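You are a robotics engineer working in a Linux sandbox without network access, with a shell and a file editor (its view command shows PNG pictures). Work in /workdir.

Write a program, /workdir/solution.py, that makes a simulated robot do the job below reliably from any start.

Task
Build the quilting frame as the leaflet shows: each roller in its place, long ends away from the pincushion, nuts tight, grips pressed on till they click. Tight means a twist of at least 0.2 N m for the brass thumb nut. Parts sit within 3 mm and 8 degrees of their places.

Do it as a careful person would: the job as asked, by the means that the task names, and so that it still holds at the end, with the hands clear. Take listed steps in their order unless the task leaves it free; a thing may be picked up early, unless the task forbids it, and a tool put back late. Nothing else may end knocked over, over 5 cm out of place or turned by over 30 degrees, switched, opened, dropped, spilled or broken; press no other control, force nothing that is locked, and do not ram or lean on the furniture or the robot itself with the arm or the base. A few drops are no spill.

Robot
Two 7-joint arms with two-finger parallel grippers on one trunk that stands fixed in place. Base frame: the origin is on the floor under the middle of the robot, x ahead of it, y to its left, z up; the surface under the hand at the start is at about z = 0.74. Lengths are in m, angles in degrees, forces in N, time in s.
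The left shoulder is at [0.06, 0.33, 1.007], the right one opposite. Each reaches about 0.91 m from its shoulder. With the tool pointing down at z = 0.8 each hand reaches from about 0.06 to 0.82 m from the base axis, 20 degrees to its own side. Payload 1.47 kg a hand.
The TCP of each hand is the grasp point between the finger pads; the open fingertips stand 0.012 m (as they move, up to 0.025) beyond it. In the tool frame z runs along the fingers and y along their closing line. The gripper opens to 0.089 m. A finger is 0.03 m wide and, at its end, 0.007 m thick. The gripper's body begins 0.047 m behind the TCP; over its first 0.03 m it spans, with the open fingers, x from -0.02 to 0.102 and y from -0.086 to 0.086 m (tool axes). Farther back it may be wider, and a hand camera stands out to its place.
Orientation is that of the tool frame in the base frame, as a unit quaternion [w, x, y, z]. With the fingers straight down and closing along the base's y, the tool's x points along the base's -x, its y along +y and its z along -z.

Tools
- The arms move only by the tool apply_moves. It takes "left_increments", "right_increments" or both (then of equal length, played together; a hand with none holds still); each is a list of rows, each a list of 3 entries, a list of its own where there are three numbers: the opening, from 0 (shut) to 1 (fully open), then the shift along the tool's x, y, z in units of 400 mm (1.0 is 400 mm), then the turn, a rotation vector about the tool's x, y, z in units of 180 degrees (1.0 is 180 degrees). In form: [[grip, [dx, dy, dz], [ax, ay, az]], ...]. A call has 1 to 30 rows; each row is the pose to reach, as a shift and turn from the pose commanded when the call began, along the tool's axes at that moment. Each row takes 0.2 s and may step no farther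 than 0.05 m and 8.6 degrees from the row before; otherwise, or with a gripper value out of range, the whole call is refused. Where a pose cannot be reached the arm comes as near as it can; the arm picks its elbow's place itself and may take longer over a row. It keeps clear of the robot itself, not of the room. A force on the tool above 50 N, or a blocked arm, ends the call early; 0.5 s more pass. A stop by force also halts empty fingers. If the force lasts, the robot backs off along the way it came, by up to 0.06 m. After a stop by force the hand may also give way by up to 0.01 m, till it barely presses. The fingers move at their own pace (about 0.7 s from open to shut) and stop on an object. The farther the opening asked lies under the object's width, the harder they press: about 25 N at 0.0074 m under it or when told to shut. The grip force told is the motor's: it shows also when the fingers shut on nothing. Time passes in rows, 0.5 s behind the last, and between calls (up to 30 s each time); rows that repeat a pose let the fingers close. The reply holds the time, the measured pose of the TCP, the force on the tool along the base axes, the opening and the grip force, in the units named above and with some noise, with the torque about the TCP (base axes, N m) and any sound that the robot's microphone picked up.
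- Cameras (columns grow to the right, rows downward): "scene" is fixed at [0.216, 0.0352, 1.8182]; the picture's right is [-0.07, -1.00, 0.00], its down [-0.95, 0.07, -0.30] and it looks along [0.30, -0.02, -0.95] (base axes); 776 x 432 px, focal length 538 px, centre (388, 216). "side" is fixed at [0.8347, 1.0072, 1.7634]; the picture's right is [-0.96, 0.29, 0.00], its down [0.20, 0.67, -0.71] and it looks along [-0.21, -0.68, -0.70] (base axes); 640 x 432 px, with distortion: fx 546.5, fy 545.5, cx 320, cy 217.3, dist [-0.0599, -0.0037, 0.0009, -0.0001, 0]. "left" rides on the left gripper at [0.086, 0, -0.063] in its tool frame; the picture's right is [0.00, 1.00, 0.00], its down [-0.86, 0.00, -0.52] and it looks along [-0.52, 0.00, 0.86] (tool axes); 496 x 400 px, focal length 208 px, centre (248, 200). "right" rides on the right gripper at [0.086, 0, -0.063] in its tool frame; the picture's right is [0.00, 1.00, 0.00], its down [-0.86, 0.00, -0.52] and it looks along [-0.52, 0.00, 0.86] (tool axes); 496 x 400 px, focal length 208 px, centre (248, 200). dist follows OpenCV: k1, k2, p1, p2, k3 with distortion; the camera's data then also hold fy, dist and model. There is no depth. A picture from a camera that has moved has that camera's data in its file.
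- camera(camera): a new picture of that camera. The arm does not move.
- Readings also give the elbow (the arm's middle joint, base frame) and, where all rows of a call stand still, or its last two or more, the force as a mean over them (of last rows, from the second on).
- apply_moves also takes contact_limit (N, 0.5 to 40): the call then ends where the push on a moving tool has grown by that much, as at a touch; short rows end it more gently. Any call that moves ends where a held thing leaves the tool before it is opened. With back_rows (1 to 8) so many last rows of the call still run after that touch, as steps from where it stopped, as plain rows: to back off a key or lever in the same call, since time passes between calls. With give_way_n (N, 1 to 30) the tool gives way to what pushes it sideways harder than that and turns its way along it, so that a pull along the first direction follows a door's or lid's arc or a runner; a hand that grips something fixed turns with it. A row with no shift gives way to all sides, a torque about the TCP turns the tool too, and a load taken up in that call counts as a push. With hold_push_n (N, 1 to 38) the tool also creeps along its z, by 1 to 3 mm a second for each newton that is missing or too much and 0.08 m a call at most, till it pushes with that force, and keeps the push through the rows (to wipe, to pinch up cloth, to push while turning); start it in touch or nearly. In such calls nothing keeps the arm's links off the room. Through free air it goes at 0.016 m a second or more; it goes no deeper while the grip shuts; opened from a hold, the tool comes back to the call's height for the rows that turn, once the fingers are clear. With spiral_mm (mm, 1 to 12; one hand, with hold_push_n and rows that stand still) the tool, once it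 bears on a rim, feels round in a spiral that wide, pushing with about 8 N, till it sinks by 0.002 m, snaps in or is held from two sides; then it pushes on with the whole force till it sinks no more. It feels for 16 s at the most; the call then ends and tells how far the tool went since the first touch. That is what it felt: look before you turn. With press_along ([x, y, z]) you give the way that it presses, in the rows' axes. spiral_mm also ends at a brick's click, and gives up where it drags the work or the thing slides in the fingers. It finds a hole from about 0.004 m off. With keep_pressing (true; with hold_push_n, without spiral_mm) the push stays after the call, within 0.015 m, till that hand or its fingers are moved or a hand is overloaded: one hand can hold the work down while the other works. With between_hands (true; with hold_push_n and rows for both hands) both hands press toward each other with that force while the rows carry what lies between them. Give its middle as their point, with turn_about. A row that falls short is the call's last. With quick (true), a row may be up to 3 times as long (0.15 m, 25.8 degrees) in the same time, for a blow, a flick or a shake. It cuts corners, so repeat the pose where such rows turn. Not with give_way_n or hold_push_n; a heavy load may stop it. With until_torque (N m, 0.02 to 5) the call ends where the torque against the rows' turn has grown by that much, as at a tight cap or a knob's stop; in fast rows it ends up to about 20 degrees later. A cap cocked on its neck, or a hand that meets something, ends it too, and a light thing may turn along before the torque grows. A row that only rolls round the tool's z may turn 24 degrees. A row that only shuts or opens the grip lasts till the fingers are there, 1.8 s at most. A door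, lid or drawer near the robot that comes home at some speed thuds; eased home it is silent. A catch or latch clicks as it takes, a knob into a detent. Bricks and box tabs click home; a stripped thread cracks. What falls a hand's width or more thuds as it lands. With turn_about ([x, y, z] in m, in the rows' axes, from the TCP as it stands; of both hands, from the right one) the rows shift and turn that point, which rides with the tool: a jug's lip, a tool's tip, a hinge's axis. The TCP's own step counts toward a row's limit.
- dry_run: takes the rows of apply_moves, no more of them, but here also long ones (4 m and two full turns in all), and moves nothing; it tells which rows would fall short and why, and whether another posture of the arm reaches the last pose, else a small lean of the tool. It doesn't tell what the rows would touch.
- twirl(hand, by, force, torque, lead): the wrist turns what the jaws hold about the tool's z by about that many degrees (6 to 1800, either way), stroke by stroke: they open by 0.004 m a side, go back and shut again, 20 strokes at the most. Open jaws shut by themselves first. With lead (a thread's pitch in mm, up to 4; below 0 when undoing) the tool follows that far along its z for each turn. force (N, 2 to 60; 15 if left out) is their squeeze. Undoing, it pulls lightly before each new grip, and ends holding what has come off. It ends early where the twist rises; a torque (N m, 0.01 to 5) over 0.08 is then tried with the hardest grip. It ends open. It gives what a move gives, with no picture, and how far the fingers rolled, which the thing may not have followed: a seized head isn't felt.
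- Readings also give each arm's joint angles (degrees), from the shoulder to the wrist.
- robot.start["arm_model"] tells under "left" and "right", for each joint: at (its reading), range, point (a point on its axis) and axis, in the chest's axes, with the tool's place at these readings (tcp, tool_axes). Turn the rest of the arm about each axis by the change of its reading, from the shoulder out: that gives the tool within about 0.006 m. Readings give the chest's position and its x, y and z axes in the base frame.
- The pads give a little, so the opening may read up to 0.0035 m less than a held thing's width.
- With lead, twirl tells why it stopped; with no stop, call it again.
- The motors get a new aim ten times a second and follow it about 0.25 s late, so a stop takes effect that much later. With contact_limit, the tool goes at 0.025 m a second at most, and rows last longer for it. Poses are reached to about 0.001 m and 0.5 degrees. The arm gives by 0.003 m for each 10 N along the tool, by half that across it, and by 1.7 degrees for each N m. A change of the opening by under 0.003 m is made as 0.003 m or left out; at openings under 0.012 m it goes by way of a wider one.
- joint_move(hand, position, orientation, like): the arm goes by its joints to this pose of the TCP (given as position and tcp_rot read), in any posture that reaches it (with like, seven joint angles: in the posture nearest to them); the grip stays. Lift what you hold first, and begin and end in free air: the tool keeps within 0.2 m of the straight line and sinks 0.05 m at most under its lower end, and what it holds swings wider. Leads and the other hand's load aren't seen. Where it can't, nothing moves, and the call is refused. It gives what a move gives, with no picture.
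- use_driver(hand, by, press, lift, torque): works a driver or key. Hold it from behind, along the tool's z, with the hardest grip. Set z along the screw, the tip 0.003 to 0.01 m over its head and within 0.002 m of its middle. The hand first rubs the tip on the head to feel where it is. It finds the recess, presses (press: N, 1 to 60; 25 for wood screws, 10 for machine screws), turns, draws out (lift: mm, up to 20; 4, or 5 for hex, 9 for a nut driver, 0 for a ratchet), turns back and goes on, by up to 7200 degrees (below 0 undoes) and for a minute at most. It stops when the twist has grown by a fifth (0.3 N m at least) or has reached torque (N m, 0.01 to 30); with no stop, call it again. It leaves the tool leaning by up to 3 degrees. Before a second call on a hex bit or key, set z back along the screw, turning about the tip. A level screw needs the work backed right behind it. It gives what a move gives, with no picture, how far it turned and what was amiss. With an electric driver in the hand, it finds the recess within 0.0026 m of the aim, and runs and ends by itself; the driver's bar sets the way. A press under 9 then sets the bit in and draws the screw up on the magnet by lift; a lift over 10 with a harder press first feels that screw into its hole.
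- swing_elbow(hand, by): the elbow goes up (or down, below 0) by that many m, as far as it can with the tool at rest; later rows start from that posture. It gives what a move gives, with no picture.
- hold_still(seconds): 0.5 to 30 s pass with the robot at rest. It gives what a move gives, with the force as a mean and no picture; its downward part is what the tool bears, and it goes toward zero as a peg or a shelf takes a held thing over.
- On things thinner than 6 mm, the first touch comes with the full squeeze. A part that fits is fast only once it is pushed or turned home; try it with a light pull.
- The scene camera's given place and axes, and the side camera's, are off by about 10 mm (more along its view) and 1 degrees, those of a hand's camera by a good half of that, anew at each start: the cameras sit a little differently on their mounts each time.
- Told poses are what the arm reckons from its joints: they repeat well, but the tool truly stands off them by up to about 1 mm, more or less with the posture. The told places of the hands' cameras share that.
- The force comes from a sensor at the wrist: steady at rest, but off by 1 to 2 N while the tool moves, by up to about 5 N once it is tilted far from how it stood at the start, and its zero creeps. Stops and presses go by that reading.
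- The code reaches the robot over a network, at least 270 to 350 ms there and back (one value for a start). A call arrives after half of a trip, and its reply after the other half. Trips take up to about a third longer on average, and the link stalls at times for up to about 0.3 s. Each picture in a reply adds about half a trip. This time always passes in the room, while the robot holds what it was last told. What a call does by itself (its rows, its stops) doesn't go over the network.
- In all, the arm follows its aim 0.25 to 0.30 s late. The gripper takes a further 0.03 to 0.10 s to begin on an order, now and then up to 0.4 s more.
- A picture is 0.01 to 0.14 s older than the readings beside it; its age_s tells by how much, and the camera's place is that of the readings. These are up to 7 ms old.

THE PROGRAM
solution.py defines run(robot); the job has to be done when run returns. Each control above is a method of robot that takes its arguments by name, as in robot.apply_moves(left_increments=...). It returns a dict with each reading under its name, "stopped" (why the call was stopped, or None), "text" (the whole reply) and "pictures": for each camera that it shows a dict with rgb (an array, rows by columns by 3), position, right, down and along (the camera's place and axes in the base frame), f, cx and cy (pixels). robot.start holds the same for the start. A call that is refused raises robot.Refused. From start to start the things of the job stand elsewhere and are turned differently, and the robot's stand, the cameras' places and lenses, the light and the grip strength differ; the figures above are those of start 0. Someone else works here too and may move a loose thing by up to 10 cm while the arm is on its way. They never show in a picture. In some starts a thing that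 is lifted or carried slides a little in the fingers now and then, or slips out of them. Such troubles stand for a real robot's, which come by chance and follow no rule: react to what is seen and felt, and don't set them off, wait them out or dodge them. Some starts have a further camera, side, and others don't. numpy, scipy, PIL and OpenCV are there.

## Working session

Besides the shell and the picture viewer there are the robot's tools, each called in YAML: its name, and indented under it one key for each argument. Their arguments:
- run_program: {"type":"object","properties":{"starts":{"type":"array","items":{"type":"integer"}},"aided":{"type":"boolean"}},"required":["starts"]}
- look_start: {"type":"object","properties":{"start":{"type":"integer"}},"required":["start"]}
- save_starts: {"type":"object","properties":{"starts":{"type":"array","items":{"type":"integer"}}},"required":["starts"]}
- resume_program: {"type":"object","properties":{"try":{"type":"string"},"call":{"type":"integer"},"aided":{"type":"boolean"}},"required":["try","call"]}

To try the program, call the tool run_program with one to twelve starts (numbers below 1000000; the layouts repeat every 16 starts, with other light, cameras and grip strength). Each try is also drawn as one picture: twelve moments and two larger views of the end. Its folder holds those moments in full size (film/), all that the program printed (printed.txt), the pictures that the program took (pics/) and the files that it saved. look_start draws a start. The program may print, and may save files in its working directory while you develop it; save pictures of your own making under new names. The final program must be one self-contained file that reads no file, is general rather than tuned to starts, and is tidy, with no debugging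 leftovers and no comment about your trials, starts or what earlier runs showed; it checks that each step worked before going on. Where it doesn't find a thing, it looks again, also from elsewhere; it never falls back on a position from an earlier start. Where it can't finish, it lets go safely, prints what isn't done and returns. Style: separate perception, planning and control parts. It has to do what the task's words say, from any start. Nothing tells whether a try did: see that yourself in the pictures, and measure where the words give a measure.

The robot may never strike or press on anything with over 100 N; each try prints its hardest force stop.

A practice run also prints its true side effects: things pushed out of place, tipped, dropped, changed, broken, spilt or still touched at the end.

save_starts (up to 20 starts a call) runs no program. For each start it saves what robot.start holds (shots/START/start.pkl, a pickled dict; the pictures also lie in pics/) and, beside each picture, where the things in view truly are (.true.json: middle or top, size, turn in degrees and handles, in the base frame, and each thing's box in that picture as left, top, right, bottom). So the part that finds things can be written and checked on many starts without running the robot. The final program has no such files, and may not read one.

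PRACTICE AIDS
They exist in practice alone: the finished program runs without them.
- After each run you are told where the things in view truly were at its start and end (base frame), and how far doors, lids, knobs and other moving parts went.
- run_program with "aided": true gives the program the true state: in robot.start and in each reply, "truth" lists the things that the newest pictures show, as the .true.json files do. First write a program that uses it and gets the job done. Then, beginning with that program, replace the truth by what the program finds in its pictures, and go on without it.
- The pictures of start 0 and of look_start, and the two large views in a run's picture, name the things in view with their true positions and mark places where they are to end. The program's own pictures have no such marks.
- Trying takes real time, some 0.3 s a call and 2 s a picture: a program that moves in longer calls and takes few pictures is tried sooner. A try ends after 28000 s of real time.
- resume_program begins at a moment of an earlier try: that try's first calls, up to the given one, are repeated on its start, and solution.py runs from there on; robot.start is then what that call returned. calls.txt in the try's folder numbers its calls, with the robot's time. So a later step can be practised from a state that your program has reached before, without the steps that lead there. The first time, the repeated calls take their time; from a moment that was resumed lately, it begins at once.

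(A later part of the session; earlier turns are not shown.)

```bash
cd /workdir; cat src/6_planning.py
```

```text
MARGINS = np.array([0.001, 0.003, 0.006, 0.012])  # gaps between the hand and other things
MARGIN_COSTS = np.array([0, 5.0, 1.5, 0.4])
TRAVEL_HEIGHT = MAT + STUD_TOP + 0.027
EASY_POSTURE, POSTURE_SCALE = np.array([20, 0, 0, 100, 0, 60, 0]), np.array([70, 80, 70, 200, 70, 200, 250])
IMPOSSIBLE = 1e3
ASKEW_COST = 25  # for putting a part on that was not lying flat when it was taken
STROKE_OPENING, HANDOVER_OPENING, HANDOVER_STAND_OFF = 0.035, 0.050, 0.15
LONGEST_STROKE = 168
FINGER_TAPER = 0.5  # how fast a finger's bulk grows from its tip


@functools.lru_cache(maxsize=32)
def hand_points(opening):
    """Points on the surface of the hand. All but the fingers' ends are given some extra room."""
    fingers = finger_solids(opening)
    bulk = [Solid(s.centre - s.half - 0.002, s.centre + s.half + 0.002, s.axis) for s in fingers[4:] + list(PALM_SOLIDS)]
    backs = [(x, side * (opening / 2 + 0.007 + FINGER_TAPER * up), tip_length(opening) - up)
             for x in np.linspace(-0.016, 0.016, 9) for side in (1, -1) for up in np.arange(0.002, 0.045, 0.003)]
    return np.float32(np.concatenate([s.skin(0.004) for s in fingers[:4]] + [s.skin(0.007) for s in bulk] + [backs]))


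@functools.lru_cache(maxsize=None)
def part_points(kind):
    return np.concatenate([solid.skin(0.008) for solid in kind.shape.solids])


def easy_postures(arm, pose):
    """The postures for a pose, with costs for being near a joint's limit, stretched out, unusual or refused before."""
    joints = arm.kinematics.postures(pose, 7)
    spare = np.minimum(arm.kinematics.limits[:, 1] - joints, joints - arm.kinematics.limits[:, 0])
    cost = (np.maximum(0, 30 - spare) ** 2).sum(1) / 200 + np.maximum(0, 52 - joints[:, 3]) ** 2 / 100
    for refused in arm.refused:
        cost += 12 * (np.abs(joints - refused).max(1) < 30)
    return joints, cost + (((joints - EASY_POSTURE) / POSTURE_SCALE) ** 2).sum(1)


def first_posture(arm, pose):
    """A posture for a pose while the room is unknown: on its way the arm swings out no farther than it has to."""
    joints, cost = easy_postures(arm, pose)
    plain = np.abs(joints[:, [0, 4]]).max(1) < 75
    centres, radii = arm.kinematics.spheres(np.linspace(arm.joints, joints[plain], 9))
    rightmost = (radii - centres[..., 1]).max(-1)
    outward = np.maximum(0, rightmost.max(0) - np.maximum(rightmost[0], 0.46)) + np.maximum(0, rightmost[-1] - 0.45) / 20
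    sinking = np.maximum(0, min(arm.pose[2, 3], pose[2, 3]) - centres[:, :, -1, 2].min(0))
    return joints[plain][np.argmin(cost[plain] + 2000 * (outward + sinking))]


def terraces(solid, pose):
    """Heights, with the outlines of flat layers up to them, that together cover a solid from above."""
    points = carry(pose, solid.corners)
    top = points[:, 2].max()
    if solid.axis is None or abs(pose[2, solid.axis]) > 0.05:
        return [(top, points)]
    levels = top - solid.half[solid.across[0]] * np.array([2.1, 0.7, 0.4, 0.2, 0])
    return [(high, points[points[:, 2] > low - 0.002]) for low, high in zip(levels, levels[1:])]


class Room:
    """What the hands and the arms have to keep clear of. Grips on the frame leave room for each other by design."""

    def __init__(self, scene, *without):
        self.scene, self.grid = scene, scene.grid(0.0015)
        things = [(BASE, scene.base)] + ([] if scene.rack is None else [(RACK, scene.rack)])
        things += [(part.kind.shape, part.pose) for part in scene.loose if part not in without]
        things += [(seat.kind.shape, scene.base @ seat.pose) for seat in scene.filled if seat not in without and seat.kind is not GRIPS]
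        layers = [layer for shape, pose in things for solid in shape.solids for layer in terraces(solid, pose)]
        tops = np.zeros(self.grid.size, np.float32)
        for height, points in sorted(layers + terraces(RING, scene.base), key=lambda layer: layer[0]):
            self.grid.paint(tops, points, height)
        ground = np.float32(scene.ground(self.grid.points(0), 0.006) + 0.0015)
        self.heights = np.stack([np.maximum(ground, cv2.dilate(tops, disc(round(m / self.grid.cell))) + m / 2) for m in MARGINS], -1)

    def free_space(self, points):
        """The distance from the leaflet, which leans back behind the mat, and from the wall to the mat's right."""
        x, y, z = np.moveaxis(carry(inverse(self.scene.mat), points), -1, 0)
        leaflet = np.maximum(0.9 * (MAT_HALF[0] + 0.005 + 0.45 * z - x), np.abs(y) - 0.33)
        return np.minimum(leaflet, y + MAT_HALF[1] + 0.2)

    def lifts(self, poses, points):
        """For each pose and each margin, by how much the points have to be raised to keep that margin."""
        lifts = []
        for pose in poses:
            placed = points @ np.float32(pose[:3, :3].T) + np.float32(pose[:3, 3])
            low = placed[placed[:, 2] < max(TRAVEL_HEIGHT + 0.03, placed[:, 2].min() + 0.01)]
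            lift = (self.heights[self.grid.cells(low)] - low[:, 2:]).max(0)
            lifts.append(np.where(self.free_space(placed[::7]).min() < MARGINS, IMPOSSIBLE, lift))
        return np.array(lifts)

    def squeeze(self, poses, opening):
        """For each pose how far the hand has to be raised to touch nothing, and a cost for how narrow it then is."""
        lifts = self.lifts(poses, hand_points(opening))
        raised = np.maximum(lifts[:, 0], 0)
        return raised, (lifts > raised[:, None] + MARGINS / 2 + 1e-4) @ MARGIN_COSTS

    def arm_gaps(self, arm, joints, other_joints):
        """How near each posture comes to the room, the things on the table, the shoulders' columns and the other arm."""
        centres, radii = arm.kinematics.spheres(joints)
        links, link_radii = centres[..., :-2, :], radii[:-2]
        beside_frame = np.abs(carry(inverse(self.scene.base), links)[..., :2]) - BOARD_HALF
        frame = np.maximum(beside_frame.max(-1), links[..., 2] - MAT - STUD_TOP)
        room = np.minimum(np.minimum(self.free_space(links), frame), links[..., 2] - MAT - LEG) - link_radii
        from_shoulders = centres[..., 4:, None, :] - np.array([arm.kinematics.shoulder, arm.other.kinematics.shoulder])
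        from_shoulders[..., 2] = np.maximum(from_shoulders[..., 2], 0)
        column = np.linalg.norm(from_shoulders, axis=-1).min(-1) - radii[4:] - 0.085
        others, other_radii = arm.other.kinematics.spheres(other_joints)
        apart = np.linalg.norm(centres[..., None, :] - others, axis=-1) - radii[:, None] - other_radii
        return np.minimum(np.minimum(room.min(-1), column.min(-1)), apart.min((-1, -2)))

    def posture(self, arm, pose, near=None, pull=90.0):
        """The cost and the joint angles of the best posture for a pose."""
        joints, cost = easy_postures(arm, pose)
        if not len(joints):
            return IMPOSSIBLE, None
        if near is not None:
            cost += (((joints - near) / pull) ** 2).sum(1)
        likely = np.argsort(cost)[:120:2]
        gaps = self.arm_gaps(arm, joints[likely], arm.other.joints if arm.other.engaged else arm.other.home)
        cost = cost[likely] + 60 * np.maximum(0, 0.04 - gaps) + IMPOSSIBLE * (gaps < 0.005)
        return cost.min(), joints[likely[cost.argmin()]]

    def clear_way(self, arm, start, end):
        """Whether the arm, its hand and its load keep clear while the joints go straight to other angles."""
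        way = np.linspace(start, end, 3 + int(np.abs(end - start).max() / 6))
        points = np.float32(np.r_[hand_points(FULL_OPENING)[::5], arm.load_points()])
        lifts = self.lifts([arm.kinematics.forward(joints) for joints in way], points)[:, 2]
        gaps = self.arm_gaps(arm, way, arm.other.joints)
        return lifts[1:-1].max() < max(-0.012, lifts[0]) and gaps[1:].min() > min(0, gaps[0] - 0.005)

    def vias(self, arm, end):
        """Postures above and nearer to the robot than the straight way to another one."""
        first, last, vias = arm.kinematics.forward(arm.joints), arm.kinematics.forward(end), []
        for rise, back, share in itertools.product((0.06, 0.13), (0.03, 0.11), (0.5, 0.2, 0.8, 0, 1)):
            joints = arm.joints + share * (end - arm.joints)
            pose = arm.kinematics.forward(joints)
            pose[:3, 3] = between(first, last, share)[:3, 3] + rise * Z - back * X
            cost, via = self.posture(arm, pose, joints, 30)
            vias += [via] * bool(cost < IMPOSSIBLE)
        return vias + [arm.home]

    def route(self, arm, end):
        """The fewest postures that lead to another one through free air, or None."""
        if self.clear_way(arm, arm.joints, end):
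            return [end]
        ways, unreached = [[arm.joints]], dict(enumerate(self.vias(arm, end)))
        for way in ways:
            for k in [k for k, via in unreached.items() if self.clear_way(arm, way[-1], via)]:
                ways.append(way + [unreached.pop(k)])
                if self.clear_way(arm, ways[-1][-1], end):
                    return ways[-1][1:] + [end]
        return None


def equivalents(kind, pose):
    """The poses in which a part looks the same and its y axis is about level."""
    x, _, z = pose[:3, :3].T
    if kind in ROLLERS:
        across = unit(np.cross(Z, x))
        return [make_pose(pose[:3, 3], np.c_[x, across, np.cross(x, across)])]
    if kind.fallen:
        return [pose]
    if not kind.long and abs(z[2]) < np.cos(np.radians(10)):
        across = unit(np.cross(Z, z))
        pose = make_pose(pose[:3, 3], np.c_[np.cross(across, z), across, z])
    step = 180 if kind.long or abs(z[2]) < np.cos(np.radians(10)) else 15
    poses = [pose @ make_pose(ORIGIN, turn(Z, spin)) for spin in range(0, 360, step)]
    if kind in (LEGS, BARS):
        poses += [p @ turned(np.eye(4), turn(Y, 180), kind.middle) for p in poses]
        poses = [p for p in poses if p[2, 2] > -0.5]
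    return [p for p in poses if abs(p[2, 1]) < 0.5]


def biting(kind, pose, tilt, toward, along):
    """The tool's pose with the part between the pads, so far along it, and the fingers leaning by tilt from straight down."""
    square = pose @ make_pose((along, 0, kind.bite), tool_rotation(toward))
    tool = square @ make_pose(ORIGIN, turn(Y, tilt - tilt_of(square)))
    return tool @ make_pose((0.008 * np.clip(tilt / 25, -1, 1), 0, kind.depth - tip_length(kind.width)))


def travel_pose(tool, load=()):
    """The pose straight above at which the hand and its load pass over everything."""
    lowest = carry(tool, np.r_[hand_points(FULL_OPENING)[::5], np.reshape(load, (-1, 3))])[:, 2].min()
    return shifted(tool, (TRAVEL_HEIGHT - min(lowest, tool[2, 3] + 0.024 * tool[2, 2])) * Z)


def plan_lift(room, arm):
    """Poses that take a load up. Where there is room and reach they first take it away from the table's edge."""
    tool, load, mat = arm.pose, arm.load_points(), room.scene.mat
    above = travel_pose(tool, load)
    inward = max(0, 0.06 - MAT_HALF[0] - carry(inverse(mat) @ tool, load.mean(0))[0]) * mat[:3, 0]
    if norm(inward) < 0.01 or room.posture(arm, shifted(above, inward), arm.joints, 40)[0] > 12:
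        return [above]
    points = np.float32(np.r_[hand_points(arm.opening), load])
    for height in np.arange(0.02, above[2, 3] - tool[2, 3], 0.02):
        way = [shifted(tool, height * Z), shifted(tool, (height + 0.01) * Z + inward), shifted(above, inward)]
        if room.lifts([between(*way[:2], share) for share in np.linspace(0, 1, 10)], points)[:, -1].max() < 0:
            return way
    return [above]


@dataclass
class Visit:
    """A pose for the tool, and the posture in which to come down to it."""
    tool: np.ndarray
    cost: float
    opening: float
    hold: np.ndarray  # the part's pose in the tool's frame
    raised: float = 0.0
    above: np.ndarray = None
    joints: np.ndarray = None
    onward: "Visit" = None  # at a handover, the other hand's visit


@dataclass
class Goal:
    """Where a part is to be put: a seat on the frame, or a free spot on the mat."""
    pose: np.ndarray
    drop: float = 0.003
    seat: Seat = None


def seat_goal(scene, seat):
    return Goal(scene.base @ seat.pose, seat.drop, seat)


@dataclass
class Transfer:
    """How an arm takes a part and puts it at a goal. The cost includes a move that has to follow."""
    arm: object
    part: Part
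    goal: Goal
    pick: Visit
    place: Visit
    cost: float


def reachable(room, arm, kind, visits, bound=IMPOSSIBLE, keep=None):
    """The cheapest of some visits once the arm's postures count too. With keep, straying from that pose costs."""
    def price(visit):
        return visit.cost + (0 if keep is None else np.dot(gap(keep, visit.tool), (150, 1 / 6)))

    best = None
    for visit in sorted(visits, key=price):
        cost = price(visit)
        if cost + 0.3 >= bound:
            break
        low_cost, low = room.posture(arm, visit.tool, None if keep is None else arm.joints, 40)
        if cost + low_cost < bound:
            above = travel_pose(visit.tool, carry(visit.hold, part_points(kind)))
            high_cost, joints = room.posture(arm, above, low, 40)
            if cost + max(low_cost, high_cost) < bound:
                bound = cost + max(low_cost, high_cost)
                best = replace(visit, cost=bound, above=above, joints=joints)
    return best


def possible_picks(room, part):
    """Ways to take a part, grouped by how they hold it."""
    kind, groups = part.kind, {}
    tilts = (-15, 0, 10, 20, 30, 40) if kind.long else (-24, -19, -14, 0, 10, 20, 30, 40, 55, 70)
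    alongs = (0, 0.02, -0.02, 0.04, -0.04, 0.07, -0.07) if kind.long else (0,)
    options = list(itertools.product(equivalents(kind, part.pose), tilts, (0, 180) if kind in ROLLERS or kind.fallen else (0,), alongs))
    tools = [biting(kind, *option) for option in options]
    for spare, spare_cost in ((0.016, 0), (0.008, 2)) if options else ():
        for (frame, tilt, _, along), tool, raised, narrow in zip(options, tools, *room.squeeze(tools, kind.width + spare)):
            tool = shifted(tool, raised * Z)
            hold = inverse(tool) @ frame
            bite = carry(hold, (along, 0, kind.bite))
            if abs(bite[0]) < 0.0115 and bite[2] < tip_length(kind.width) - 0.0008:
                missed = sum(distance < 0.012 and angle < 20 for distance, angle in (gap(tool, miss) for miss in room.scene.misses))
                cost = narrow + spare_cost + 400 * raised + (tilt / 28) ** 2 + 70 * abs(along) + 6 * missed
                key = along, *np.round(hold[:3, 0 if kind in ROLLERS else 2] * 8), *np.round(hold[:3, 0] * kind.long)
                groups.setdefault(key, []).append(Visit(tool, cost, kind.width + spare, hold, raised))
    return sorted(groups.values(), key=lambda group: min(visit.cost for visit in group))


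def held_at(kind, hold):
    """How far along a part the fingers are."""
    return carry(inverse(hold), tip_length(kind.width) * Z)[0]


def possible_places(room, kind, hold, goal):
    """Ways to put a held part at a goal. A long part goes on the frame only when held near its middle."""
    tools = [pose @ inverse(hold) for pose in equivalents(kind, goal.pose)]
    tools = [tool for tool in tools if -26 < tilt_of(tool) < 82]
    if not tools or (goal.seat and abs(held_at(kind, hold)) > 0.05):
        return []
    opening = kind.width + 0.006
    return [Visit(tool, narrow + 100 * raised + (tilt_of(tool) / 40) ** 2, opening, hold, raised)
            for tool, raised, narrow in zip(tools, *room.squeeze(tools, opening)) if raised <= goal.drop]


def plan_handover(room, arm, held, bound):
    """Where to hold out a fallen part so that the other hand can take it the right way up, or None."""
    (kind, frame), other, best = held.kind.fallen, arm.other, None
    in_hand, at = held.pose @ frame, held_at(held.kind, held.pose)
    own_hand = KDTree(carry(inverse(in_hand), hand_points(held.kind.width + 0.02)))
    takings = [biting(kind, np.eye(4), 0, toward, at + side * 0.055) for side in (1, -1) for toward in (0, 180) if side * at < 0.01]
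    takings = [taking for taking in takings if own_hand.query(carry(taking, hand_points(HANDOVER_OPENING)), distance_upper_bound=0.01)[0].min() > 0.008]
    for (x, z), lean, yaw in itertools.product(((0.45, 1.0), (0.51, 1.02)), (45, 90), (0, 180)):
        pose = make_pose((x, 0, z), turn(X, lean * arm.kinematics.outward) @ turn(Z, yaw))
        tool = pose @ inverse(in_hand)
        cost, joints = room.posture(arm, tool) if tool[2, 2] < 0.1 and tool[1, 2] * arm.kinematics.outward < 0 else (IMPOSSIBLE, None)
        for taking in takings if cost < bound else ():
            near_cost, near = room.posture(other, pose @ taking)
            above = pose @ taking @ make_pose(-HANDOVER_STAND_OFF * Z)
            far_cost, far = room.posture(other, above, near, 40)
            if cost + max(near_cost, far_cost) < bound:
                bound = cost + max(near_cost, far_cost)
                onward = Visit(pose @ taking, bound, HANDOVER_OPENING, inverse(taking), 0, above, far)
                best = Visit(tool, bound, held.kind.width + 0.02, held.pose, 0, tool, joints, onward)
    return best


def needs_righting(kind, goal):
    return bool(kind.fallen and goal.seat)


def plan_place(room, arm, held, goal, bound=40):
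    if needs_righting(held.kind, goal):
        return plan_handover(room, arm, held, bound)
    return reachable(room, arm, held.kind, possible_places(room, held.kind, held.pose, goal), bound)


def plan_transfer(room, arms, part, goal, keep=None, picks=None):
    """The best way for one of the arms to take a part and put it at a goal, or None."""
    best, bound = None, 60
    askew = goal.seat and not part.kind.fallen and not room.scene.lies_flat(part)
    for group in possible_picks(room, part) if picks is None else picks:
        if min(visit.cost for visit in group) + 1 > bound:
            break
        placeable = needs_righting(part.kind, goal) or possible_places(room, part.kind, group[0].hold, goal)
        for arm in arms if placeable else ():
            pick = reachable(room, arm, part.kind, group, bound - 0.5, keep)
            place = pick and plan_place(room, arm, Part(part.kind, pick.hold), goal, bound - pick.cost)
            if place:
                bound = pick.cost + place.cost
                best = Transfer(arm, part, goal, pick, place, bound + ASKEW_COST * bool(askew))
    return best


def free_spots(room, kind, rest, near):
    """Poses on the mat, well apart and the nearest to a point first, where a part can be set down."""
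    scene, points, spots = room.scene, np.float32(part_points(kind)), []
    for x, y, yaw in itertools.product(np.arange(-0.13, 0.14, 0.02), np.arange(-0.38, 0.39, 0.02), np.arange(0, max(rest.period, 1), 90)):
        pose = make_pose(ORIGIN, scene.mat[:3, :3] @ turn(Z, yaw) @ rest.rotation)
        offsets = carry(pose, points - kind.middle)
        pose[:3, 3] = carry(scene.mat, (x, y, 0)) * (1, 1, 0) + (MAT - offsets[:, 2].min()) * Z - pose[:3, :3] @ kind.middle
        spots.append((norm(pose[:2, 3] - near[:2]), pose))
    chosen = []
    for _, pose in sorted(spots, key=lambda spot: spot[0]):
        placed = carry(pose, points[::3])
        like_another = any(gap(pose, other)[0] < 0.05 and gap(pose, other)[1] < 20 for other in chosen)
        if like_another or not scene.over_mat(placed, -0.012).all() or scene.misses_near(pose[:3, 3]):
            continue
        if room.heights[room.grid.cells(np.r_[placed, placed + 0.008 * pose[:3, 1], placed - 0.008 * pose[:3, 1]])][:, -1].max() < MAT + 0.003:
            chosen.append(pose)
            yield pose


def spots_for(room, kind, y, count, rests=None):
    """Free spots near the mat's front edge, for the usual way of lying first."""
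    near = carry(room.scene.mat, (-0.1, 0, 0)) * (1, 0, 1) + y * Y
    for rest in rests or [rest for rest in kind.rests if not rest.lift][:1 if kind.long else 2]:
        yield from (Goal(pose) for pose in itertools.islice(free_spots(room, kind, rest, near), count))


def plan_put_away(room, arm, origins):
    """A goal and a visit for the held part: a free spot, else the place that it came from, else a spot to drop it just as it is."""
    kind, y = arm.held.kind, arm.pose[1, 3]
    as_held = [Rest(tool_rotation(0, tilt) @ arm.held.pose[:3, :3]) for tilt in (0, 25)]
    drops = (replace(goal, drop=0.02) for goal in spots_for(room, kind, y, 16, as_held))
    for goals in (spots_for(room, kind, y, 16), [Goal(origin, 0.01) for origin in origins], drops):
        plans = ((goal, plan_place(room, arm, arm.held, goal)) for goal in goals)
        plans = list(itertools.islice((plan for plan in plans if plan[1]), 4))
        if plans:
            return min(plans, key=lambda plan: plan[1].cost)
    return None


def plan_relay(room, arms, part, goal):
    """A way to get a part to a free spot from which it can go on to its goal, or None."""
    picks, found = possible_picks(room, part), []
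    for spot in spots_for(room, part.kind, goal.pose[1, 3] / 3, 10) if picks else ():
        transfer = plan_transfer(room, arms, part, spot, picks=picks)
        onward = transfer and plan_transfer(room, arms, Part(part.kind, spot.pose), goal)
        if onward:
            found.append(replace(transfer, cost=transfer.cost + onward.cost + 3))
        if len(found) == 3:
            break
    return min(found, key=lambda transfer: transfer.cost, default=None)


def plan_clearing(scene, arms, part):
    """A way to move a neighbour away that keeps the hands from a part, or None."""
    def distance(other):
        return norm(other.middle() - part.middle())

    for other in sorted((other for other in scene.loose if other is not part and distance(other) < 0.13), key=distance):
        room = Room(scene, other)
        if possible_picks(Room(scene, part, other), part):
            spots = (spot for spot in spots_for(room, other.kind, scene.mat[1, 3], 14) if gap(spot.pose, part.pose)[0] > 0.14)
            for transfer in filter(None, (plan_transfer(room, arms, other, spot) for spot in spots)):
                return transfer
    return None


def plan_next(scene, arms, seats):
    """The next transfer toward filling some seats, or None. Parts from the left go to seats on the left, and go first."""
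    options = []
    for kind in dict.fromkeys(seat.kind for seat in seats):
        parts = sorted((part for part in scene.loose if part.kind.upright is kind), key=lambda part: -part.middle()[1])
        goals = sorted((seat_goal(scene, seat) for seat in seats if seat.kind is kind), key=lambda goal: -goal.pose[1, 3])
        for (i, part), (j, goal) in itertools.product(enumerate(parts), enumerate(goals)):
            options.append((scene.misses_near(part.middle()) + (i != j) / 2, part, goal))
    options = [option[1:] for option in sorted(options, key=lambda option: option[0])]
    best = None
    for planner, count, good_enough in ((plan_transfer, 8, 9), (plan_relay, 3, 18)):
        for part, goal in options[:count]:
            if best is None or best.cost > good_enough:
                transfer = planner(Room(scene, part), arms, part, goal)
                best = transfer if transfer and (best is None or transfer.cost < best.cost) else best
    return best or next(filter(None, (plan_clearing(scene, arms, part) for part in dict(options))), None)


def aligned(tool, held, target):
    """The tool's pose, turned as little as can be, with the held part at a target."""
    axis = 0 if held.kind.long else 2
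    now, wanted = tool[:3, :3] @ held.pose[:3, axis], target[:3, axis]
    rotation = shortest_turn(now, wanted * np.sign(now @ wanted)) @ tool[:3, :3]
    return make_pose(carry(target, held.kind.middle) - rotation @ carry(held.pose, held.kind.middle), rotation)


def first_look(tool, held, way):
    """A pose over a seat, with the part just higher than the studs and so far aside that it does not hide them."""
    if held.kind is GRIPS:
        aside = 0.03 * way
    elif held.kind in (CHEEKS, BARS):
        aside = 0.017 * tool[:3, 1]
    else:
        aside = -0.022 * unit(np.cross(tool[:3, 1], -Z)) * (held.kind in (LEGS, NUTS))
    lowest = carry(tool, np.r_[carry(held.pose, part_points(held.kind)), hand_points(held.kind.width)])[:, 2].min()
    return shifted(tool, aside + (MAT + STUD_TOP + 0.008 - lowest) * Z)


def plan_home(room, arm):
    """A posture out of the other arm's way."""
    poses = [make_pose((0.33, y * arm.kinematics.outward, 1.08), tool_rotation(0, 10)) for y in (0.42, 0.38, 0.34, 0.30, 0.26)]
    postures = [room.posture(arm, pose) for pose in poses if room.free_space(pose[:3, 3]) > 0.17]
    return min(((cost + 0.3 * k, joints) for k, (cost, joints) in enumerate(postures)), key=lambda option: option[0])[1]


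def plan_look(room, arm, point, toward, height):
    """The cost, the pose and the posture with which a hand camera sees a point from a height above it."""
    options = []
    for swing, tilt in itertools.product((0, 25, -25, 50, -50, 80, -80), (31, 20, 10, 0)):
        rotation = tool_rotation(toward + swing, tilt)
        sight = rotation @ DESIGN_MOUNT[:3, 2]
        pose = make_pose(point + sight * height / sight[2] - rotation @ DESIGN_MOUNT[:3, 3], rotation)
        cost, joints = room.posture(arm, pose, arm.joints, 150)
        blocked = room.lifts([pose], hand_points(FULL_OPENING))[0, -1] > -0.02
        options.append((cost + abs(swing) / 40 + (31 - tilt) / 15 + IMPOSSIBLE * blocked, pose, joints))
    return min(options, key=lambda option: option[0])


@dataclass
class Strokes:
    """An arm, the lean of its fingers, and the headings between which it turns a nut."""
    arm: object
    tilt: float
    first: float
    last: float
    middle: float
    joints: np.ndarray  # at the middle heading


def plan_strokes(room, arms, nut):
    """The strokes with the widest arc, or None."""
    best, best_merit = None, 25
    headings = np.arange(-180, 180, 8)
    for tilt in (0, 15, 30, 40):
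        tools = [stroke_pose(nut, toward, tilt) for toward in headings]
        raised, narrow = room.squeeze(tools, STROKE_OPENING)
        for arm in arms:
            postures = [room.posture(arm, tool) if up < 0.001 else (IMPOSSIBLE, None) for tool, up in zip(tools, raised)]
            seed = int(np.argmin([cost for cost, _ in postures] + narrow))
            if postures[seed][0] > 6:
                continue
            ends = []
            for way in (1, -1):
                k, joints = 0, postures[seed][1]
                while abs(k) < 21 and raised[(seed + k + way) % len(tools)] < 0.001:
                    cost, onward = room.posture(arm, tools[(seed + k + way) % len(tools)], joints, 12)
                    if cost > 6:
                        break
                    k, joints = k + way, onward
                ends.append(headings[seed] + 8 * k)
            first = min(ends[0], max(headings[seed] + LONGEST_STROKE / 2, ends[1] + LONGEST_STROKE))
            ends = first, max(ends[1], first - LONGEST_STROKE)
            merit = (ends[0] - ends[1]) * (1 - tilt / 200) * (1.0 if arm.side == "left" else 0.85)
            if merit > best_merit:
                best, best_merit = Strokes(arm, tilt, *ends, headings[seed], postures[seed][1]), merit
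        if best_merit > 110:
            break
    return best


def stroke_pose(nut, toward, tilt):
    """The tool's pose on a nut, with the lowest corner of the pads just above the nut's foot."""
    rotation = tool_rotation(toward, tilt)
    tool = make_pose(nut + NUTS.bite * Z, rotation) @ make_pose((0.008 * min(1, tilt / 25), 0, -tip_length(NUTS.width)))
    corner = carry(tool, (-0.016, 0, tip_length(NUTS.width)))
    return shifted(tool, rotation[:, 2] * (nut[2] + 0.0025 - corner[2]) / rotation[2, 2])


def plan_backstop(room, arm, roller):
    """The pose and posture in which shut fingers stand a little way behind a roller's short end."""
    options, along = [], roller[:3, 0]
    for lean, half in itertools.product((0, 10, -10, 20, -20, 30, -30), (180, 0)):
        rotation = turn(along, lean) @ tool_rotation(heading(along) + half)
        tip = carry(roller, (-SHORT_END - 0.016 - 0.012, 0, 0)) + 0.007 * rotation[:, 2]
        tool = make_pose(tip - tip_length(0) * rotation[:, 2], rotation)
        raised, narrow = room.squeeze([tool], 0)
        if raised[0] < 0.001:
            options.append(Visit(tool, narrow[0] + (lean / 15) ** 2 + (half == 0), 0, make_pose(-0.05 * Z)))
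    return reachable(room, arm, NUTS, options, 30)
```

```bash
cd /workdir; cat src/8_job.py
```

```text
class Crew:
    """Both arms, and how they get about without touching anything."""

    def __init__(self, robot, scene):
        self.scene = scene
        self.arms = left, right = Arm(robot, "left"), Arm(robot, "right")
        left.other, right.other = right, left

    def swing(self, arm, joints, pose=None):
        arm.rise()
        if not arm.held and arm.asked_opening < FULL_OPENING:
            arm.set_opening(FULL_OPENING)
        route = Room(self.scene).route(arm, joints)
        if route is None:
            raise Setback(f"the {arm.side} arm has no clear way")
        for via in route[:-1]:
            arm.swing_to(via)
        arm.swing_to(joints, pose)

    def go_home(self, arm):
        if np.abs(arm.joints - arm.home).max() > 8:
            self.swing(arm, arm.home)

    def travel(self, arm, pose, joints):
        if not arm.other.engaged:
            self.go_home(arm.other)
        with contextlib.suppress(Refusal):
            return self.swing(arm, joints, pose)
        try:
            self.go_home(arm)
            self.swing(arm, joints, pose)
        except Refusal:
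            arm.refused.append(joints)
            raise

    def look_at(self, point, toward=0, height=0.25, arms=None):
        """Brings the arm that gets there best over a point, and gives that arm."""
        room = Room(self.scene)
        plans = {arm: plan_look(room, arm, point, toward, height) for arm in arms or self.arms}
        arm = min(plans, key=lambda arm: plans[arm][0])
        if plans[arm][0] >= IMPOSSIBLE:
            raise Setback("no camera gets over a place")
        self.travel(arm, *plans[arm][1:])
        return arm

    def come_clear(self):
        """Frees the hands from whatever they were at, and lifts them."""
        for arm in self.arms:
            arm.engaged = False
            arm.loosen()
            arm.rise()


class Scout:
    """Takes the hand cameras to where things can be seen."""

    def __init__(self, robot, crew):
        self.crew, self.scene = crew, crew.scene
        self.pictures = {arm: [dict(robot.start["pictures"][arm.side], tcp=arm.tcp)] for arm in crew.arms}
        self.angles = itertools.cycle((0, 50, -50, 20, 85, -25, -85))  # headings to look from

    def calibrated_views(self):
        for arm, pictures in self.pictures.items():
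            arm.mount = calibrate_mount(pictures)
        return [View(picture, arm.mount, FULL_OPENING, arm.side) for arm, pictures in self.pictures.items() for picture in pictures[1:]]

    def first_picture(self, arm, pose):
        """Takes a picture from high up. The right elbow, which may be near a wall, is drawn in before the hand turns."""
        drawn_in = [make_pose(pose[:3, 3] + (0.04, 0.04, 0), arm.pose[:3, :3])] if arm.side == "right" else []
        for target in drawn_in + [pose]:
            with contextlib.suppress(Setback):
                arm.swing_to(first_posture(arm, target), target)
        self.pictures[arm].append(arm.picture())

    def survey(self):
        """Finds how the cameras sit, then the mat, the base and the loose parts."""
        scene, (left, right) = self.scene, self.crew.arms
        for ahead, height, tilt in ((0.42, 1.05, 31), (0.46, 1.14, 31), (0.40, 1.12, 20), (0.48, 1.08, 38)):
            for arm, y in ((left, 0.28), (right, -0.20)):
                self.first_picture(arm, make_pose((ahead, y, height), tool_rotation(0, tilt)))
            views = self.calibrated_views()
            if scene.find_mat(views) and scene.find_base(views):
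                break
        else:
            raise Setback("the mat and the base are not to be seen")
        for arm in (right, left):
            arm.home = plan_home(Room(scene), arm)
        for arm, y in ((left, 0.33), (left, 0.12), (right, -0.10), (right, -0.31)):
            with contextlib.suppress(Setback):
                self.pictures[arm].append(self.crew.look_at(carry(scene.mat, (-0.15, y, 0)), arms=[arm]).picture())
        views = self.calibrated_views()
        scene.find_mat(views)
        scene.find_base(views)
        scene.find_parts(views)

    def search(self, kinds, everywhere):
        """Looks where a part was last seen, or all over the table, till no part of these kinds is missing."""
        scene, views = self.scene, []
        start = scene.mat[:3, 3] if scene.last_seen is None else scene.last_seen
        spots = [carry(scene.mat, (x, y, 0)) for x in (-0.15, 0.04) for y in (0.38, 0.13, -0.13, -0.38)]
        spots = sorted(spots, key=lambda spot: norm(spot - start)) * everywhere
        for point in [start] * 2 * (scene.last_seen is not None) + spots:
            if all(scene.missing(kind) <= 0 for kind in kinds):
                break
            with contextlib.suppress(Setback):
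                views = [self.crew.look_at(point * (1, 1, 0) + MAT * Z, next(self.angles)).look()] + views[:2]
                scene.track_frame(views[0])
                scene.forget_moved(views[0])
                scene.find_parts(views)
                if CHEEKS in kinds and scene.missing(CHEEKS) > 0:
                    scene.find_by_outline(views[0], CHEEKS)
        scene.last_seen = None

    def find_frame(self):
        """Makes sure of where the frame stands, from high up."""
        scene, views = self.scene, []
        for y, toward in ((0, 0), (0.1, 30), (-0.1, -30)):
            views.append(self.crew.look_at(scene.base[:3, 3] + (-0.06, y, 0), toward, 0.36).look())
            if scene.track_frame(views[-1]) or scene.find_base(views):
                return
        raise Setback("the base is not to be seen")

    def inspect(self, seat, allowed):
        """How far short of its seat a part is at the least, as seen from up to three sides; None if it is not there."""
        heights = []
        for toward in (0, 70, -70):
            with contextlib.suppress(Setback):
                point = carry(self.scene.base, seat.pose[:3, 3])
                view = self.crew.look_at(point - turn(Z, toward) @ X * 0.05, toward, 0.17).look()
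                self.scene.track_frame(view)
                height = self.scene.height_over_seat(view, seat)
                heights += [] if height is None else [height]
            if heights and min(heights) <= allowed:
                break
        return min(heights, default=None)


class Porter:
    """Takes parts from the table and sets them down on it."""

    def __init__(self, crew):
        self.crew, self.scene = crew, crew.scene
        self.origins = []  # where the held part came from, if it can go back there

    def sight_part(self, transfer):
        """Looks at a part from far and from near, and gives the transfer as it has to be for what was seen."""
        scene, arm, part, pick = self.scene, transfer.arm, transfer.part, transfer.pick
        self.crew.travel(arm, pick.above, pick.joints)
        far = arm.look()
        scene.forget_moved(far)
        scene.find_parts([far])
        if part not in scene.loose:
            raise Setback(f"a {part.kind.name} is not where it was")
        clearance = Room(scene).lifts([pick.tool], hand_points(FULL_OPENING))[0, -1] + 0.012
        arm.move(shifted(pick.tool, np.clip(clearance, 0.045, pick.above[2, 3] - pick.tool[2, 3]) * Z), wait=2)
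        others = [other for other in scene.loose if other is not part]
        seen = Examination(scene, [arm.look(), far], part.kind.upright, part.middle(), others).best(heading(part.pose[:3, 0]), part)
        if seen is None or seen.score < STILL_THERE:
            scene.loose.remove(part)
            raise Setback(f"a {part.kind.name} is not where it was")
        part.kind, part.pose = seen.kind, seen.pose
        revised = plan_transfer(Room(scene, part), [arm], part, transfer.goal, keep=pick.tool)
        if revised is None or revised.cost > transfer.cost + 20 or np.any(np.greater(gap(revised.pick.tool, pick.tool), (0.025, 25))):
            raise Setback(f"a {part.kind.name} lies otherwise than it seemed")
        return revised

    @staticmethod
    def close_on(arm, kind, opening):
        """Shuts the fingers, and opens them again if what they find is not as wide as the part."""
        arm.set_opening(0)
        found = abs(arm.opening - kind.width + 0.001) < 0.004
        if not found:
            arm.set_opening(max(opening, arm.opening + 0.006))
        return found

    def grasp(self, transfer):
        """Comes down round a part and closes on it. A touch does no harm if the pads are deep enough by then."""
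        arm, part, pick = transfer.arm, transfer.part, transfer.pick
        arm.move(make_pose((*pick.tool[:2, 3], arm.pose[2, 3]), pick.tool[:3, :3]), opening=pick.opening, wait=2)
        if arm.move(pick.tool, step=0.005, contact_limit=4):
            if arm.pose[2, 3] - pick.tool[2, 3] > max(0.003, part.kind.depth - pick.raised - 0.001):
                raise Setback(f"the hand met something over a {part.kind.name}")
            arm.shift(0.001 * Z)
        hold = inverse(arm.pose) @ pick.tool @ pick.hold
        hold[1, 3] = 0
        self.scene.loose.remove(part)
        if not self.close_on(arm, part.kind, pick.opening):
            raise Setback(f"the hand did not close on a {part.kind.name}")
        arm.held = Part(part.kind, hold)

    def take(self, transfer):
        """Takes a part and lifts it. Gives the visit with which it is to be put at its goal."""
        arm, self.scene.last_seen = transfer.arm, transfer.part.middle()
        try:
            transfer = self.sight_part(transfer)
            self.grasp(transfer)
        except Setback:
            self.scene.misses.append(transfer.pick.tool)
            raise
        on_frame = self.scene.ground(transfer.part.middle()) > MAT
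        self.origins = [] if on_frame else [transfer.part.pose]
        if on_frame:
            arm.rise()
        else:
            arm.move(shifted(arm.pose, 0.008 * Z), *plan_lift(Room(self.scene), arm))
        if not arm.held:
            self.scene.loose.append(transfer.part)
            raise Setback(f"a {transfer.part.kind.name} is stuck")
        return transfer.place

    def set_down(self, arm, goal, place):
        """Puts the held part on a free spot of the mat."""
        kind = arm.held.kind
        self.crew.travel(arm, place.above, place.joints)
        view = arm.look()
        arm.held.pose = held_pose(view, arm.held)
        self.scene.forget_moved(view, arm.held)
        tool = shifted(aligned(arm.pose, arm.held, goal.pose), place.raised * Z)
        arm.move(shifted(tool, 0.05 * Z))
        if arm.move(shifted(tool, -0.001 * Z), step=0.005, contact_limit=3) and arm.pose[2, 3] > tool[2, 3] + 0.009:
            self.scene.misses.append(tool)
            self.origins = []
            raise Setback(f"the spot for a {kind.name} is not free")
        self.scene.loose.append(Part(kind, goal.pose))
        arm.let_go()

    def put_away(self, arm):
        """Sets the held part down on a free spot that is easy to get at."""
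        plan = plan_put_away(Room(self.scene), arm, self.origins)
        if plan is None:
            raise Setback(f"there is no free spot for a {arm.held.kind.name}")
        self.set_down(arm, *plan)

    def hand_over(self, arm, giving):
        """Holds a fallen part out to the other hand, which takes it the right way up and sets it down."""
        other, taking, (kind, frame) = arm.other, giving.onward, arm.held.kind.fallen
        self.crew.travel(arm, giving.tool, giving.joints)
        arm.engaged = True
        self.crew.travel(other, taking.above, taking.joints)
        arm.held.pose = held_pose(arm.look(), arm.held)
        pose = arm.pose @ arm.held.pose @ frame
        tool = shifted(taking.tool, carry(pose, (held_at(kind, taking.hold), 0, 0)) - carry(taking.tool @ taking.hold, (held_at(kind, taking.hold), 0, 0)))
        other.move(tool @ make_pose(-0.04 * Z), opening=taking.opening)
        if other.move(tool, step=0.005, contact_limit=4) or not self.close_on(other, kind, taking.opening):
            other.move(taking.above)
            raise Setback(f"the {kind.name} was not handed over")
        other.held, arm.held, arm.engaged = Part(kind, inverse(other.pose) @ pose), None, False
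        arm.set_opening(giving.opening)
        arm.shift(-HANDOVER_STAND_OFF * arm.pose[:3, 2])
        self.put_away(other)


class TapPattern:
    """Offsets on a square grid, the likeliest first. The aim is less sure, by a stretch, along the line of sight."""

    def __init__(self, pitch, stretch, count):
        self.untried = list(pitch * np.array(list(itertools.product(range(-6, 7), repeat=2))))
        self.stretch, self.count = stretch, count
        self.tried, self.heights = [], []

    def note(self, height):
        """Takes down where the last tap ended."""
        self.heights.append(height)

    def centre(self):
        """A tap that sank a little deeper than most has met the hole's edge, so the search goes on round it."""
        sank = self.heights and min(self.heights) < np.median(self.heights) - 0.0006
        return self.tried[int(np.argmin(self.heights))] if sank else 0

    def __iter__(self):
        for _ in range(self.count):
            distances = np.linalg.norm((np.array(self.untried) - self.centre()) / (self.stretch, 1), axis=1)
            self.tried.append(self.untried.pop(int(distances.argmin())))
            yield self.tried[-1]


class Fitter:
    """Puts held parts on the frame."""

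    def __init__(self, crew, scout):
        self.crew, self.scout, self.scene = crew, scout, crew.scene

    def aim(self, arm, seat):
        """Sees the held part and its seat in one picture, and gives the tool's pose with the part on the seat."""
        view = arm.look()
        arm.held.pose = held_pose(view, arm.held)
        hiding = [(seat.kind.shape, view.tool @ arm.held.pose)]
        if not self.scene.track_frame(view, hiding):
            raise FrameLost("the base is not where it was")
        return aligned(arm.pose, arm.held, self.scene.locate(view, seat, hiding))

    @staticmethod
    def feel_in(arm, tool, way, entry, depth, pattern):
        """Taps round the aim till the part goes on by a depth, and gives the aim that worked."""
        across = unit(np.cross(np.cross(way, tool[:3, 1]), way))
        along, level = np.cross(way, across), entry
        for a, b in pattern:
            aim = shifted(tool, a * along + b * across)
            back = shifted(arm.pose, (level + 0.0025 - (arm.pose[:3, 3] - tool[:3, 3]) @ way) * way)
            inward = [shifted(aim, d * way) for d in np.arange(level + 0.0025, entry - depth - 0.0014, -0.0015)]
            if not arm.play([back, inward[0]] + inward, contact_limit=2.5):
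                return aim
            reached = (arm.pose[:3, 3] - tool[:3, 3]) @ way
            if reached < entry - depth + 0.002:
                return aim
            pattern.note(reached)
            level = max(reached, entry - 0.002)
        arm.shift(0.015 * way, step=0.005)
        raise Setback(f"the {arm.held.kind.name} does not go on")

    @staticmethod
    def slide_home(arm, tool):
        """Lowers a part that has gone on; where it binds, the hand gives way to the side."""
        for limit in (4, 5, 7, 10):
            free = arm.force
            if not arm.move(tool, step=0.005, contact_limit=limit) or arm.pose[2, 3] - tool[2, 3] < 0.003:
                return
            tool = shifted(tool, np.clip(0.0005 * (arm.force - free), -0.0015, 0.0015) * (1, 1, 0))
        raise Setback(f"the {arm.held.kind.name} binds")

    def lower_on(self, arm, seat, tool):
        """Puts a part on from above and lets it go."""
        kind = seat.kind
        arm.move(make_pose((*tool[:2, 3], arm.pose[2, 3]), tool[:3, :3]), step=0.01)
        if kind in ROLLERS + (PINCUSHION,):
            if arm.move(shifted(tool, (seat.entry + 0.016) * Z), step=0.005, wait=2, contact_limit=4):
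                raise Setback(f"the {kind.name} met something on its way down")
            tool = self.aim(arm, seat)
        arm.move(shifted(tool, (seat.entry + 0.005) * Z), step=0.005, contact_limit=3)
        if kind in ROLLERS:
            tool = self.feel_in(arm, tool, Z, seat.entry, seat.entry - 0.001, TapPattern(0.0015, 2, 21))
        elif kind is PINCUSHION:
            tool = self.feel_in(arm, tool, Z, seat.entry, 0.0015, TapPattern(0.0025, 1.5, 13))
        else:
            tool = self.feel_in(arm, tool, Z, seat.entry, min(0.010, seat.entry - 0.009), TapPattern(0.0012, 1.8, 33))
        raised = Room(self.scene).squeeze([tool], kind.width + 0.006)[0][0]
        self.slide_home(arm, shifted(tool, (seat.drop if kind is NUTS else min(raised, seat.drop)) * Z))
        arm.let_go()

    @contextlib.contextmanager
    def backed(self, arm, seat, way):
        """Has the other hand stand behind the short end of the roller that a grip goes on."""
        other, arm.engaged = arm.other, True
        backstop = plan_backstop(Room(self.scene), other, self.scene.base @ make_pose((ROLLER_X, seat.pose[1, 3], AXLE_Z)))
        if backstop is None:
            raise Setback("no hand can back the roller")
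        self.crew.travel(other, backstop.above, backstop.joints)
        other.set_opening(0)
        other.move(shifted(backstop.tool, 0.03 * Z))
        try:
            if other.move(backstop.tool, step=0.005, contact_limit=4):
                raise Setback("the hand met something behind the roller")
            if not other.shift(0.022 * way, step=0.0015, contact_limit=2):
                raise Setback("the hand did not find the roller's short end")
            yield
        finally:
            arm.engaged = False
            other.shift(-0.012 * way, step=0.005)
            other.rise()

    def press_on(self, arm, seat, tool, way):
        """Presses a grip on its axle till it clicks, and lets it go."""
        with self.backed(arm, seat, way):
            ready = shifted(tool, (seat.entry + 0.018) * way)
            arm.move(make_pose((*ready[:2, 3], arm.pose[2, 3]), ready[:3, :3]))
            if arm.move(ready, step=0.005, wait=2, contact_limit=4):
                raise Setback("the grip met something on its way down")
            tool = self.aim(arm, seat)
            arm.move(shifted(tool, (seat.entry + 0.005) * way), step=0.005, contact_limit=3)
            self.feel_in(arm, tool, way, seat.entry, 0.007, TapPattern(0.0014, 2.1, 37))
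            try:
                if not any(arm.press(way, force) for force in (22, 28, 33)):
                    print("A grip was pressed on without a click being heard.")
            finally:
                arm.let_go(way)

    def plan(self, arm, seat):
        place = plan_place(Room(self.scene), arm, arm.held, seat_goal(self.scene, seat))
        if place is None:
            raise Setback(f"the {seat.kind.name} cannot be put on as it is held")
        return place

    def bring(self, arm, seat, place, way):
        """Takes the held part over its seat and aims. If either has shifted, the hand comes to it anew."""
        for _ in range(3):
            self.crew.travel(arm, place.above, place.joints)
            arm.move(first_look(place.tool, arm.held, way), step=0.005, wait=3, contact_limit=4)
            try:
                tool = self.aim(arm, seat)
                if np.all(np.less(gap(tool, place.tool), (0.02, 8))):
                    return tool
            except FrameLost:
                self.scout.find_frame()
            place = self.plan(arm, seat)
        raise Setback(f"the {seat.kind.name} does not line up with its seat")

    def check(self, arm, seat):
        """Sees that a part is on its seat. One that hangs above it counts as loose again."""
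        scene, allowed = self.scene, 0.015 if seat.kind is NUTS else 0.005
        view = arm.look()
        scene.track_frame(view, [(seat.kind.shape, scene.base @ seat.pose)])
        height = scene.height_over_seat(view, seat)
        if height is None or height > allowed:
            height = self.scout.inspect(seat, allowed)
        if height is None:
            scene.last_seen = carry(scene.base, seat.pose[:3, 3])
            raise Setback(f"the {seat.kind.name} is not on its seat")
        if height > allowed and seat.kind is not GRIPS:
            scene.loose.append(Part(seat.kind, shifted(scene.base @ seat.pose, height * Z)))
            raise Setback(f"the {seat.kind.name} hangs above its seat")
        scene.filled.append(seat)

    def fit(self, arm, seat, place):
        """Puts the held part on its seat, with a fresh look and plan after a setback, and checks that it is there."""
        for _ in range(2):
            way = self.scene.base[:3, :3] @ seat.pose[:3, 2]
            tool = self.bring(arm, seat, place, way)
            try:
                self.press_on(arm, seat, tool, way) if seat.kind is GRIPS else self.lower_on(arm, seat, tool)
            except Setback as setback:
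                print(f"Setback: {setback}.")
                self.crew.come_clear()
            if not arm.held:
                return self.check(arm, seat)
            place = self.plan(arm, seat)
        raise Setback(f"the {seat.kind.name} has to be taken anew")


class NutRunner:
    """Runs a nut down its stud, stroke by stroke, till it bears the twist that is asked for."""
    PITCH, TIGHT, MOST_TURNS = 0.001, 0.22, 9

    def __init__(self, crew, seat):
        self.crew, self.scene, self.seat = crew, crew.scene, seat
        self.nut = self.seat_point() + NUT_START * Z
        self.strokes = plan_strokes(Room(self.scene, seat), crew.arms, self.seat_point())
        if self.strokes is None:
            raise Setback("no hand can turn a nut")
        self.arm, self.toward = self.strokes.arm, self.strokes.middle

    def seat_point(self):
        return carry(self.scene.base, self.seat.pose[:3, 3])

    def pose(self, toward, rise=0.0):
        return shifted(stroke_pose(self.nut, toward, self.strokes.tilt), rise * Z)

    def swivel(self, end, opening, pause, rise=0.0, lead=0.0, **options):
        """Waits so many rows for the fingers, and then turns about the stud. Tells whether a twist ended the turn."""
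        start, step = self.toward, 20 if self.strokes.tilt == 0 else 12
        headings = np.linspace(start, end, 2 + int(abs(end - start) / step))
        rows = [self.pose(toward, rise + lead * (toward - start) / 360) for toward in headings]
        stopped = self.arm.play(rows[:1] * pause + rows[1:], opening, quick=True, **options)
        self.toward = end + wrap(heading(np.cross(self.arm.pose[:3, 1], -Z)) - end)
        return stopped

    def swivel_back(self, rise=0.0, height_spread=0.002):
        """Turns the open hand back to where a stroke begins, and sees the nut from both ends of the way."""
        self.swivel(self.toward, STROKE_OPENING, 3, rise)
        views = [self.arm.look()]
        self.swivel(self.strokes.first, STROKE_OPENING, 0, rise)
        self.arm.play([self.arm.pose] * 2)
        self.nut = locate_nut(views + [self.arm.look()], self.nut, height_spread)

    def approach(self):
        """Brings the open fingers down round the nut."""
        arm, strokes, rise = self.arm, self.strokes, 0.022
        above = travel_pose(self.pose(self.toward))
        cost, joints = Room(self.scene).posture(arm, above, strokes.joints, 30)
        self.crew.travel(arm, above, joints if cost < IMPOSSIBLE else strokes.joints)
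        arm.move(self.pose(self.toward, rise), opening=STROKE_OPENING, wait=2)
        if not self.scene.track_frame(arm.look()):
            raise FrameLost("the base is not where it was")
        self.nut = self.seat_point() + NUT_START * Z
        self.swivel(max(strokes.last, strokes.first - 90), STROKE_OPENING, 0, rise)
        self.swivel_back(rise, 0.004)
        self.nut[2] = min(self.nut[2], self.seat_point()[2] + NUT_START)
        arm.move(self.pose(self.toward, rise))
        if arm.move(self.pose(self.toward), step=0.005, contact_limit=4) and gap(arm.pose, self.pose(self.toward))[0] > 0.003:
            raise Setback("the hand met something at a nut")

    def run_down(self):
        """Turns till the twist ends a stroke with the nut down on the bar. Every few strokes it looks where the nut is."""
        first, last, lowest = self.strokes.first, self.strokes.last, self.seat_point()[2]
        for count in range(int(self.MOST_TURNS * 360 / (first - last))):
            twisted = self.swivel(last, 0, 3, lead=self.PITCH, until_torque=self.TIGHT)
            self.nut[2] = max(self.nut[2] - self.PITCH * (first - self.toward) / 360, lowest - 0.001)
            if count % 4 and not twisted:
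                self.swivel(first, STROKE_OPENING, 2)
                continue
            self.swivel_back()
            if twisted and self.nut[2] < lowest + 0.0025:
                return
        raise Setback("a nut does not come tight")

    def run(self):
        """Does the nut up. A last stroke, in which the pads slip, gives it all the twist that they can."""
        self.approach()
        self.run_down()
        self.swivel(max(self.strokes.last, self.toward - 70), 0, 4)
        self.swivel(self.toward, STROKE_OPENING, 4)
        self.arm.shift(0.03 * Z, step=0.01, wait=2)
        self.scene.track_frame(self.arm.look())


class Job:
    """Does the steps of the leaflet in their order."""

    def __init__(self, robot):
        self.scene, self.steps = Scene(), leaflet_steps()
        self.crew = Crew(robot, self.scene)
        self.scout = Scout(robot, self.crew)
        self.porter, self.fitter = Porter(self.crew), Fitter(self.crew, self.scout)
        self.tight = []  # the seats of the nuts that are done up

    def open_seats(self, seats):
        return [seat for seat in seats if seat not in self.scene.filled]

    def persist(self, action, done, patience):
        """Repeats an action till something is done, and tells whether it is."""
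        setback = None
        while patience > 0 and not done():
            try:
                if setback:
                    self.recover(setback)
                setback = None
                action()
            except Setback as trouble:
                print(f"Setback: {trouble}.")
                setback, patience = trouble, patience - trouble.gravity
        return done()

    def recover(self, setback):
        """Frees and empties the hands, and makes sure of what a setback has put in doubt."""
        if isinstance(setback, Slip):
            self.scene.last_seen = setback.point
        self.empty_hands()
        if isinstance(setback, FrameLost):
            self.scout.find_frame()

    def empty_hands(self):
        self.crew.come_clear()
        for arm in self.crew.arms:
            if arm.held:
                self.porter.put_away(arm)

    def next_transfer(self, seats):
        """Plans the next transfer, and looks for parts as far as it has to. What cannot be taken is looked at afresh."""
        scene, kinds = self.scene, {seat.kind for seat in seats}
        for everywhere in (False, True):
            self.scout.search(kinds, everywhere)
            transfer = plan_next(scene, self.crew.arms, seats)
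            if transfer:
                return transfer
            scene.loose = [part for part in scene.loose if part.kind.upright not in kinds]
        raise Impasse(f"no {seats[0].kind.name} can be taken")

    def move_a_part(self, seats):
        """Takes one part to one of these seats, or to a spot from which it can get there."""
        transfer = self.next_transfer(self.open_seats(seats))
        arm, goal, place = transfer.arm, transfer.goal, self.porter.take(transfer)
        if place.onward:
            self.porter.hand_over(arm, place)
        elif goal.seat:
            self.fitter.fit(arm, goal.seat, place)
        else:
            self.porter.set_down(arm, goal, place)

    def do_up(self, seat):
        NutRunner(self.crew, seat).run()
        self.tight.append(seat)

    def build(self):
        self.scout.survey()
        for seats in self.steps:
            if not self.persist(functools.partial(self.move_a_part, seats), lambda: not self.open_seats(seats), 10 + 2 * len(seats)):
                return
            for seat in seats if seats[0].kind is NUTS else ():
                if not self.persist(functools.partial(self.do_up, seat), lambda: seat in self.tight, 3):
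                    self.crew.come_clear()

    def withdraw(self):
        """Lets go safely and takes the hands away."""
        if self.scene.base is not None:
            self.persist(self.empty_hands, lambda: not any(arm.held for arm in self.crew.arms), 3)
            for arm in self.crew.arms:
                with contextlib.suppress(Setback):
                    arm.loosen()
                    self.crew.go_home(arm)

    def undone(self):
        seats = [seat for seats in self.steps for seat in seats]
        lacking = [f"a {seat.kind.name} is not on" for seat in self.open_seats(seats)]
        return lacking + ["a nut is not tight" for seat in seats if seat.kind is NUTS and seat not in self.tight]


def run(robot):
    job = Job(robot)
    try:
        job.build()
    except Setback as setback:
        print(f"The job cannot go on: {setback}.")
    finally:
        job.withdraw()
    print(f"Not done: {', '.join(job.undone())}." if job.undone() else "The frame is built.")
```

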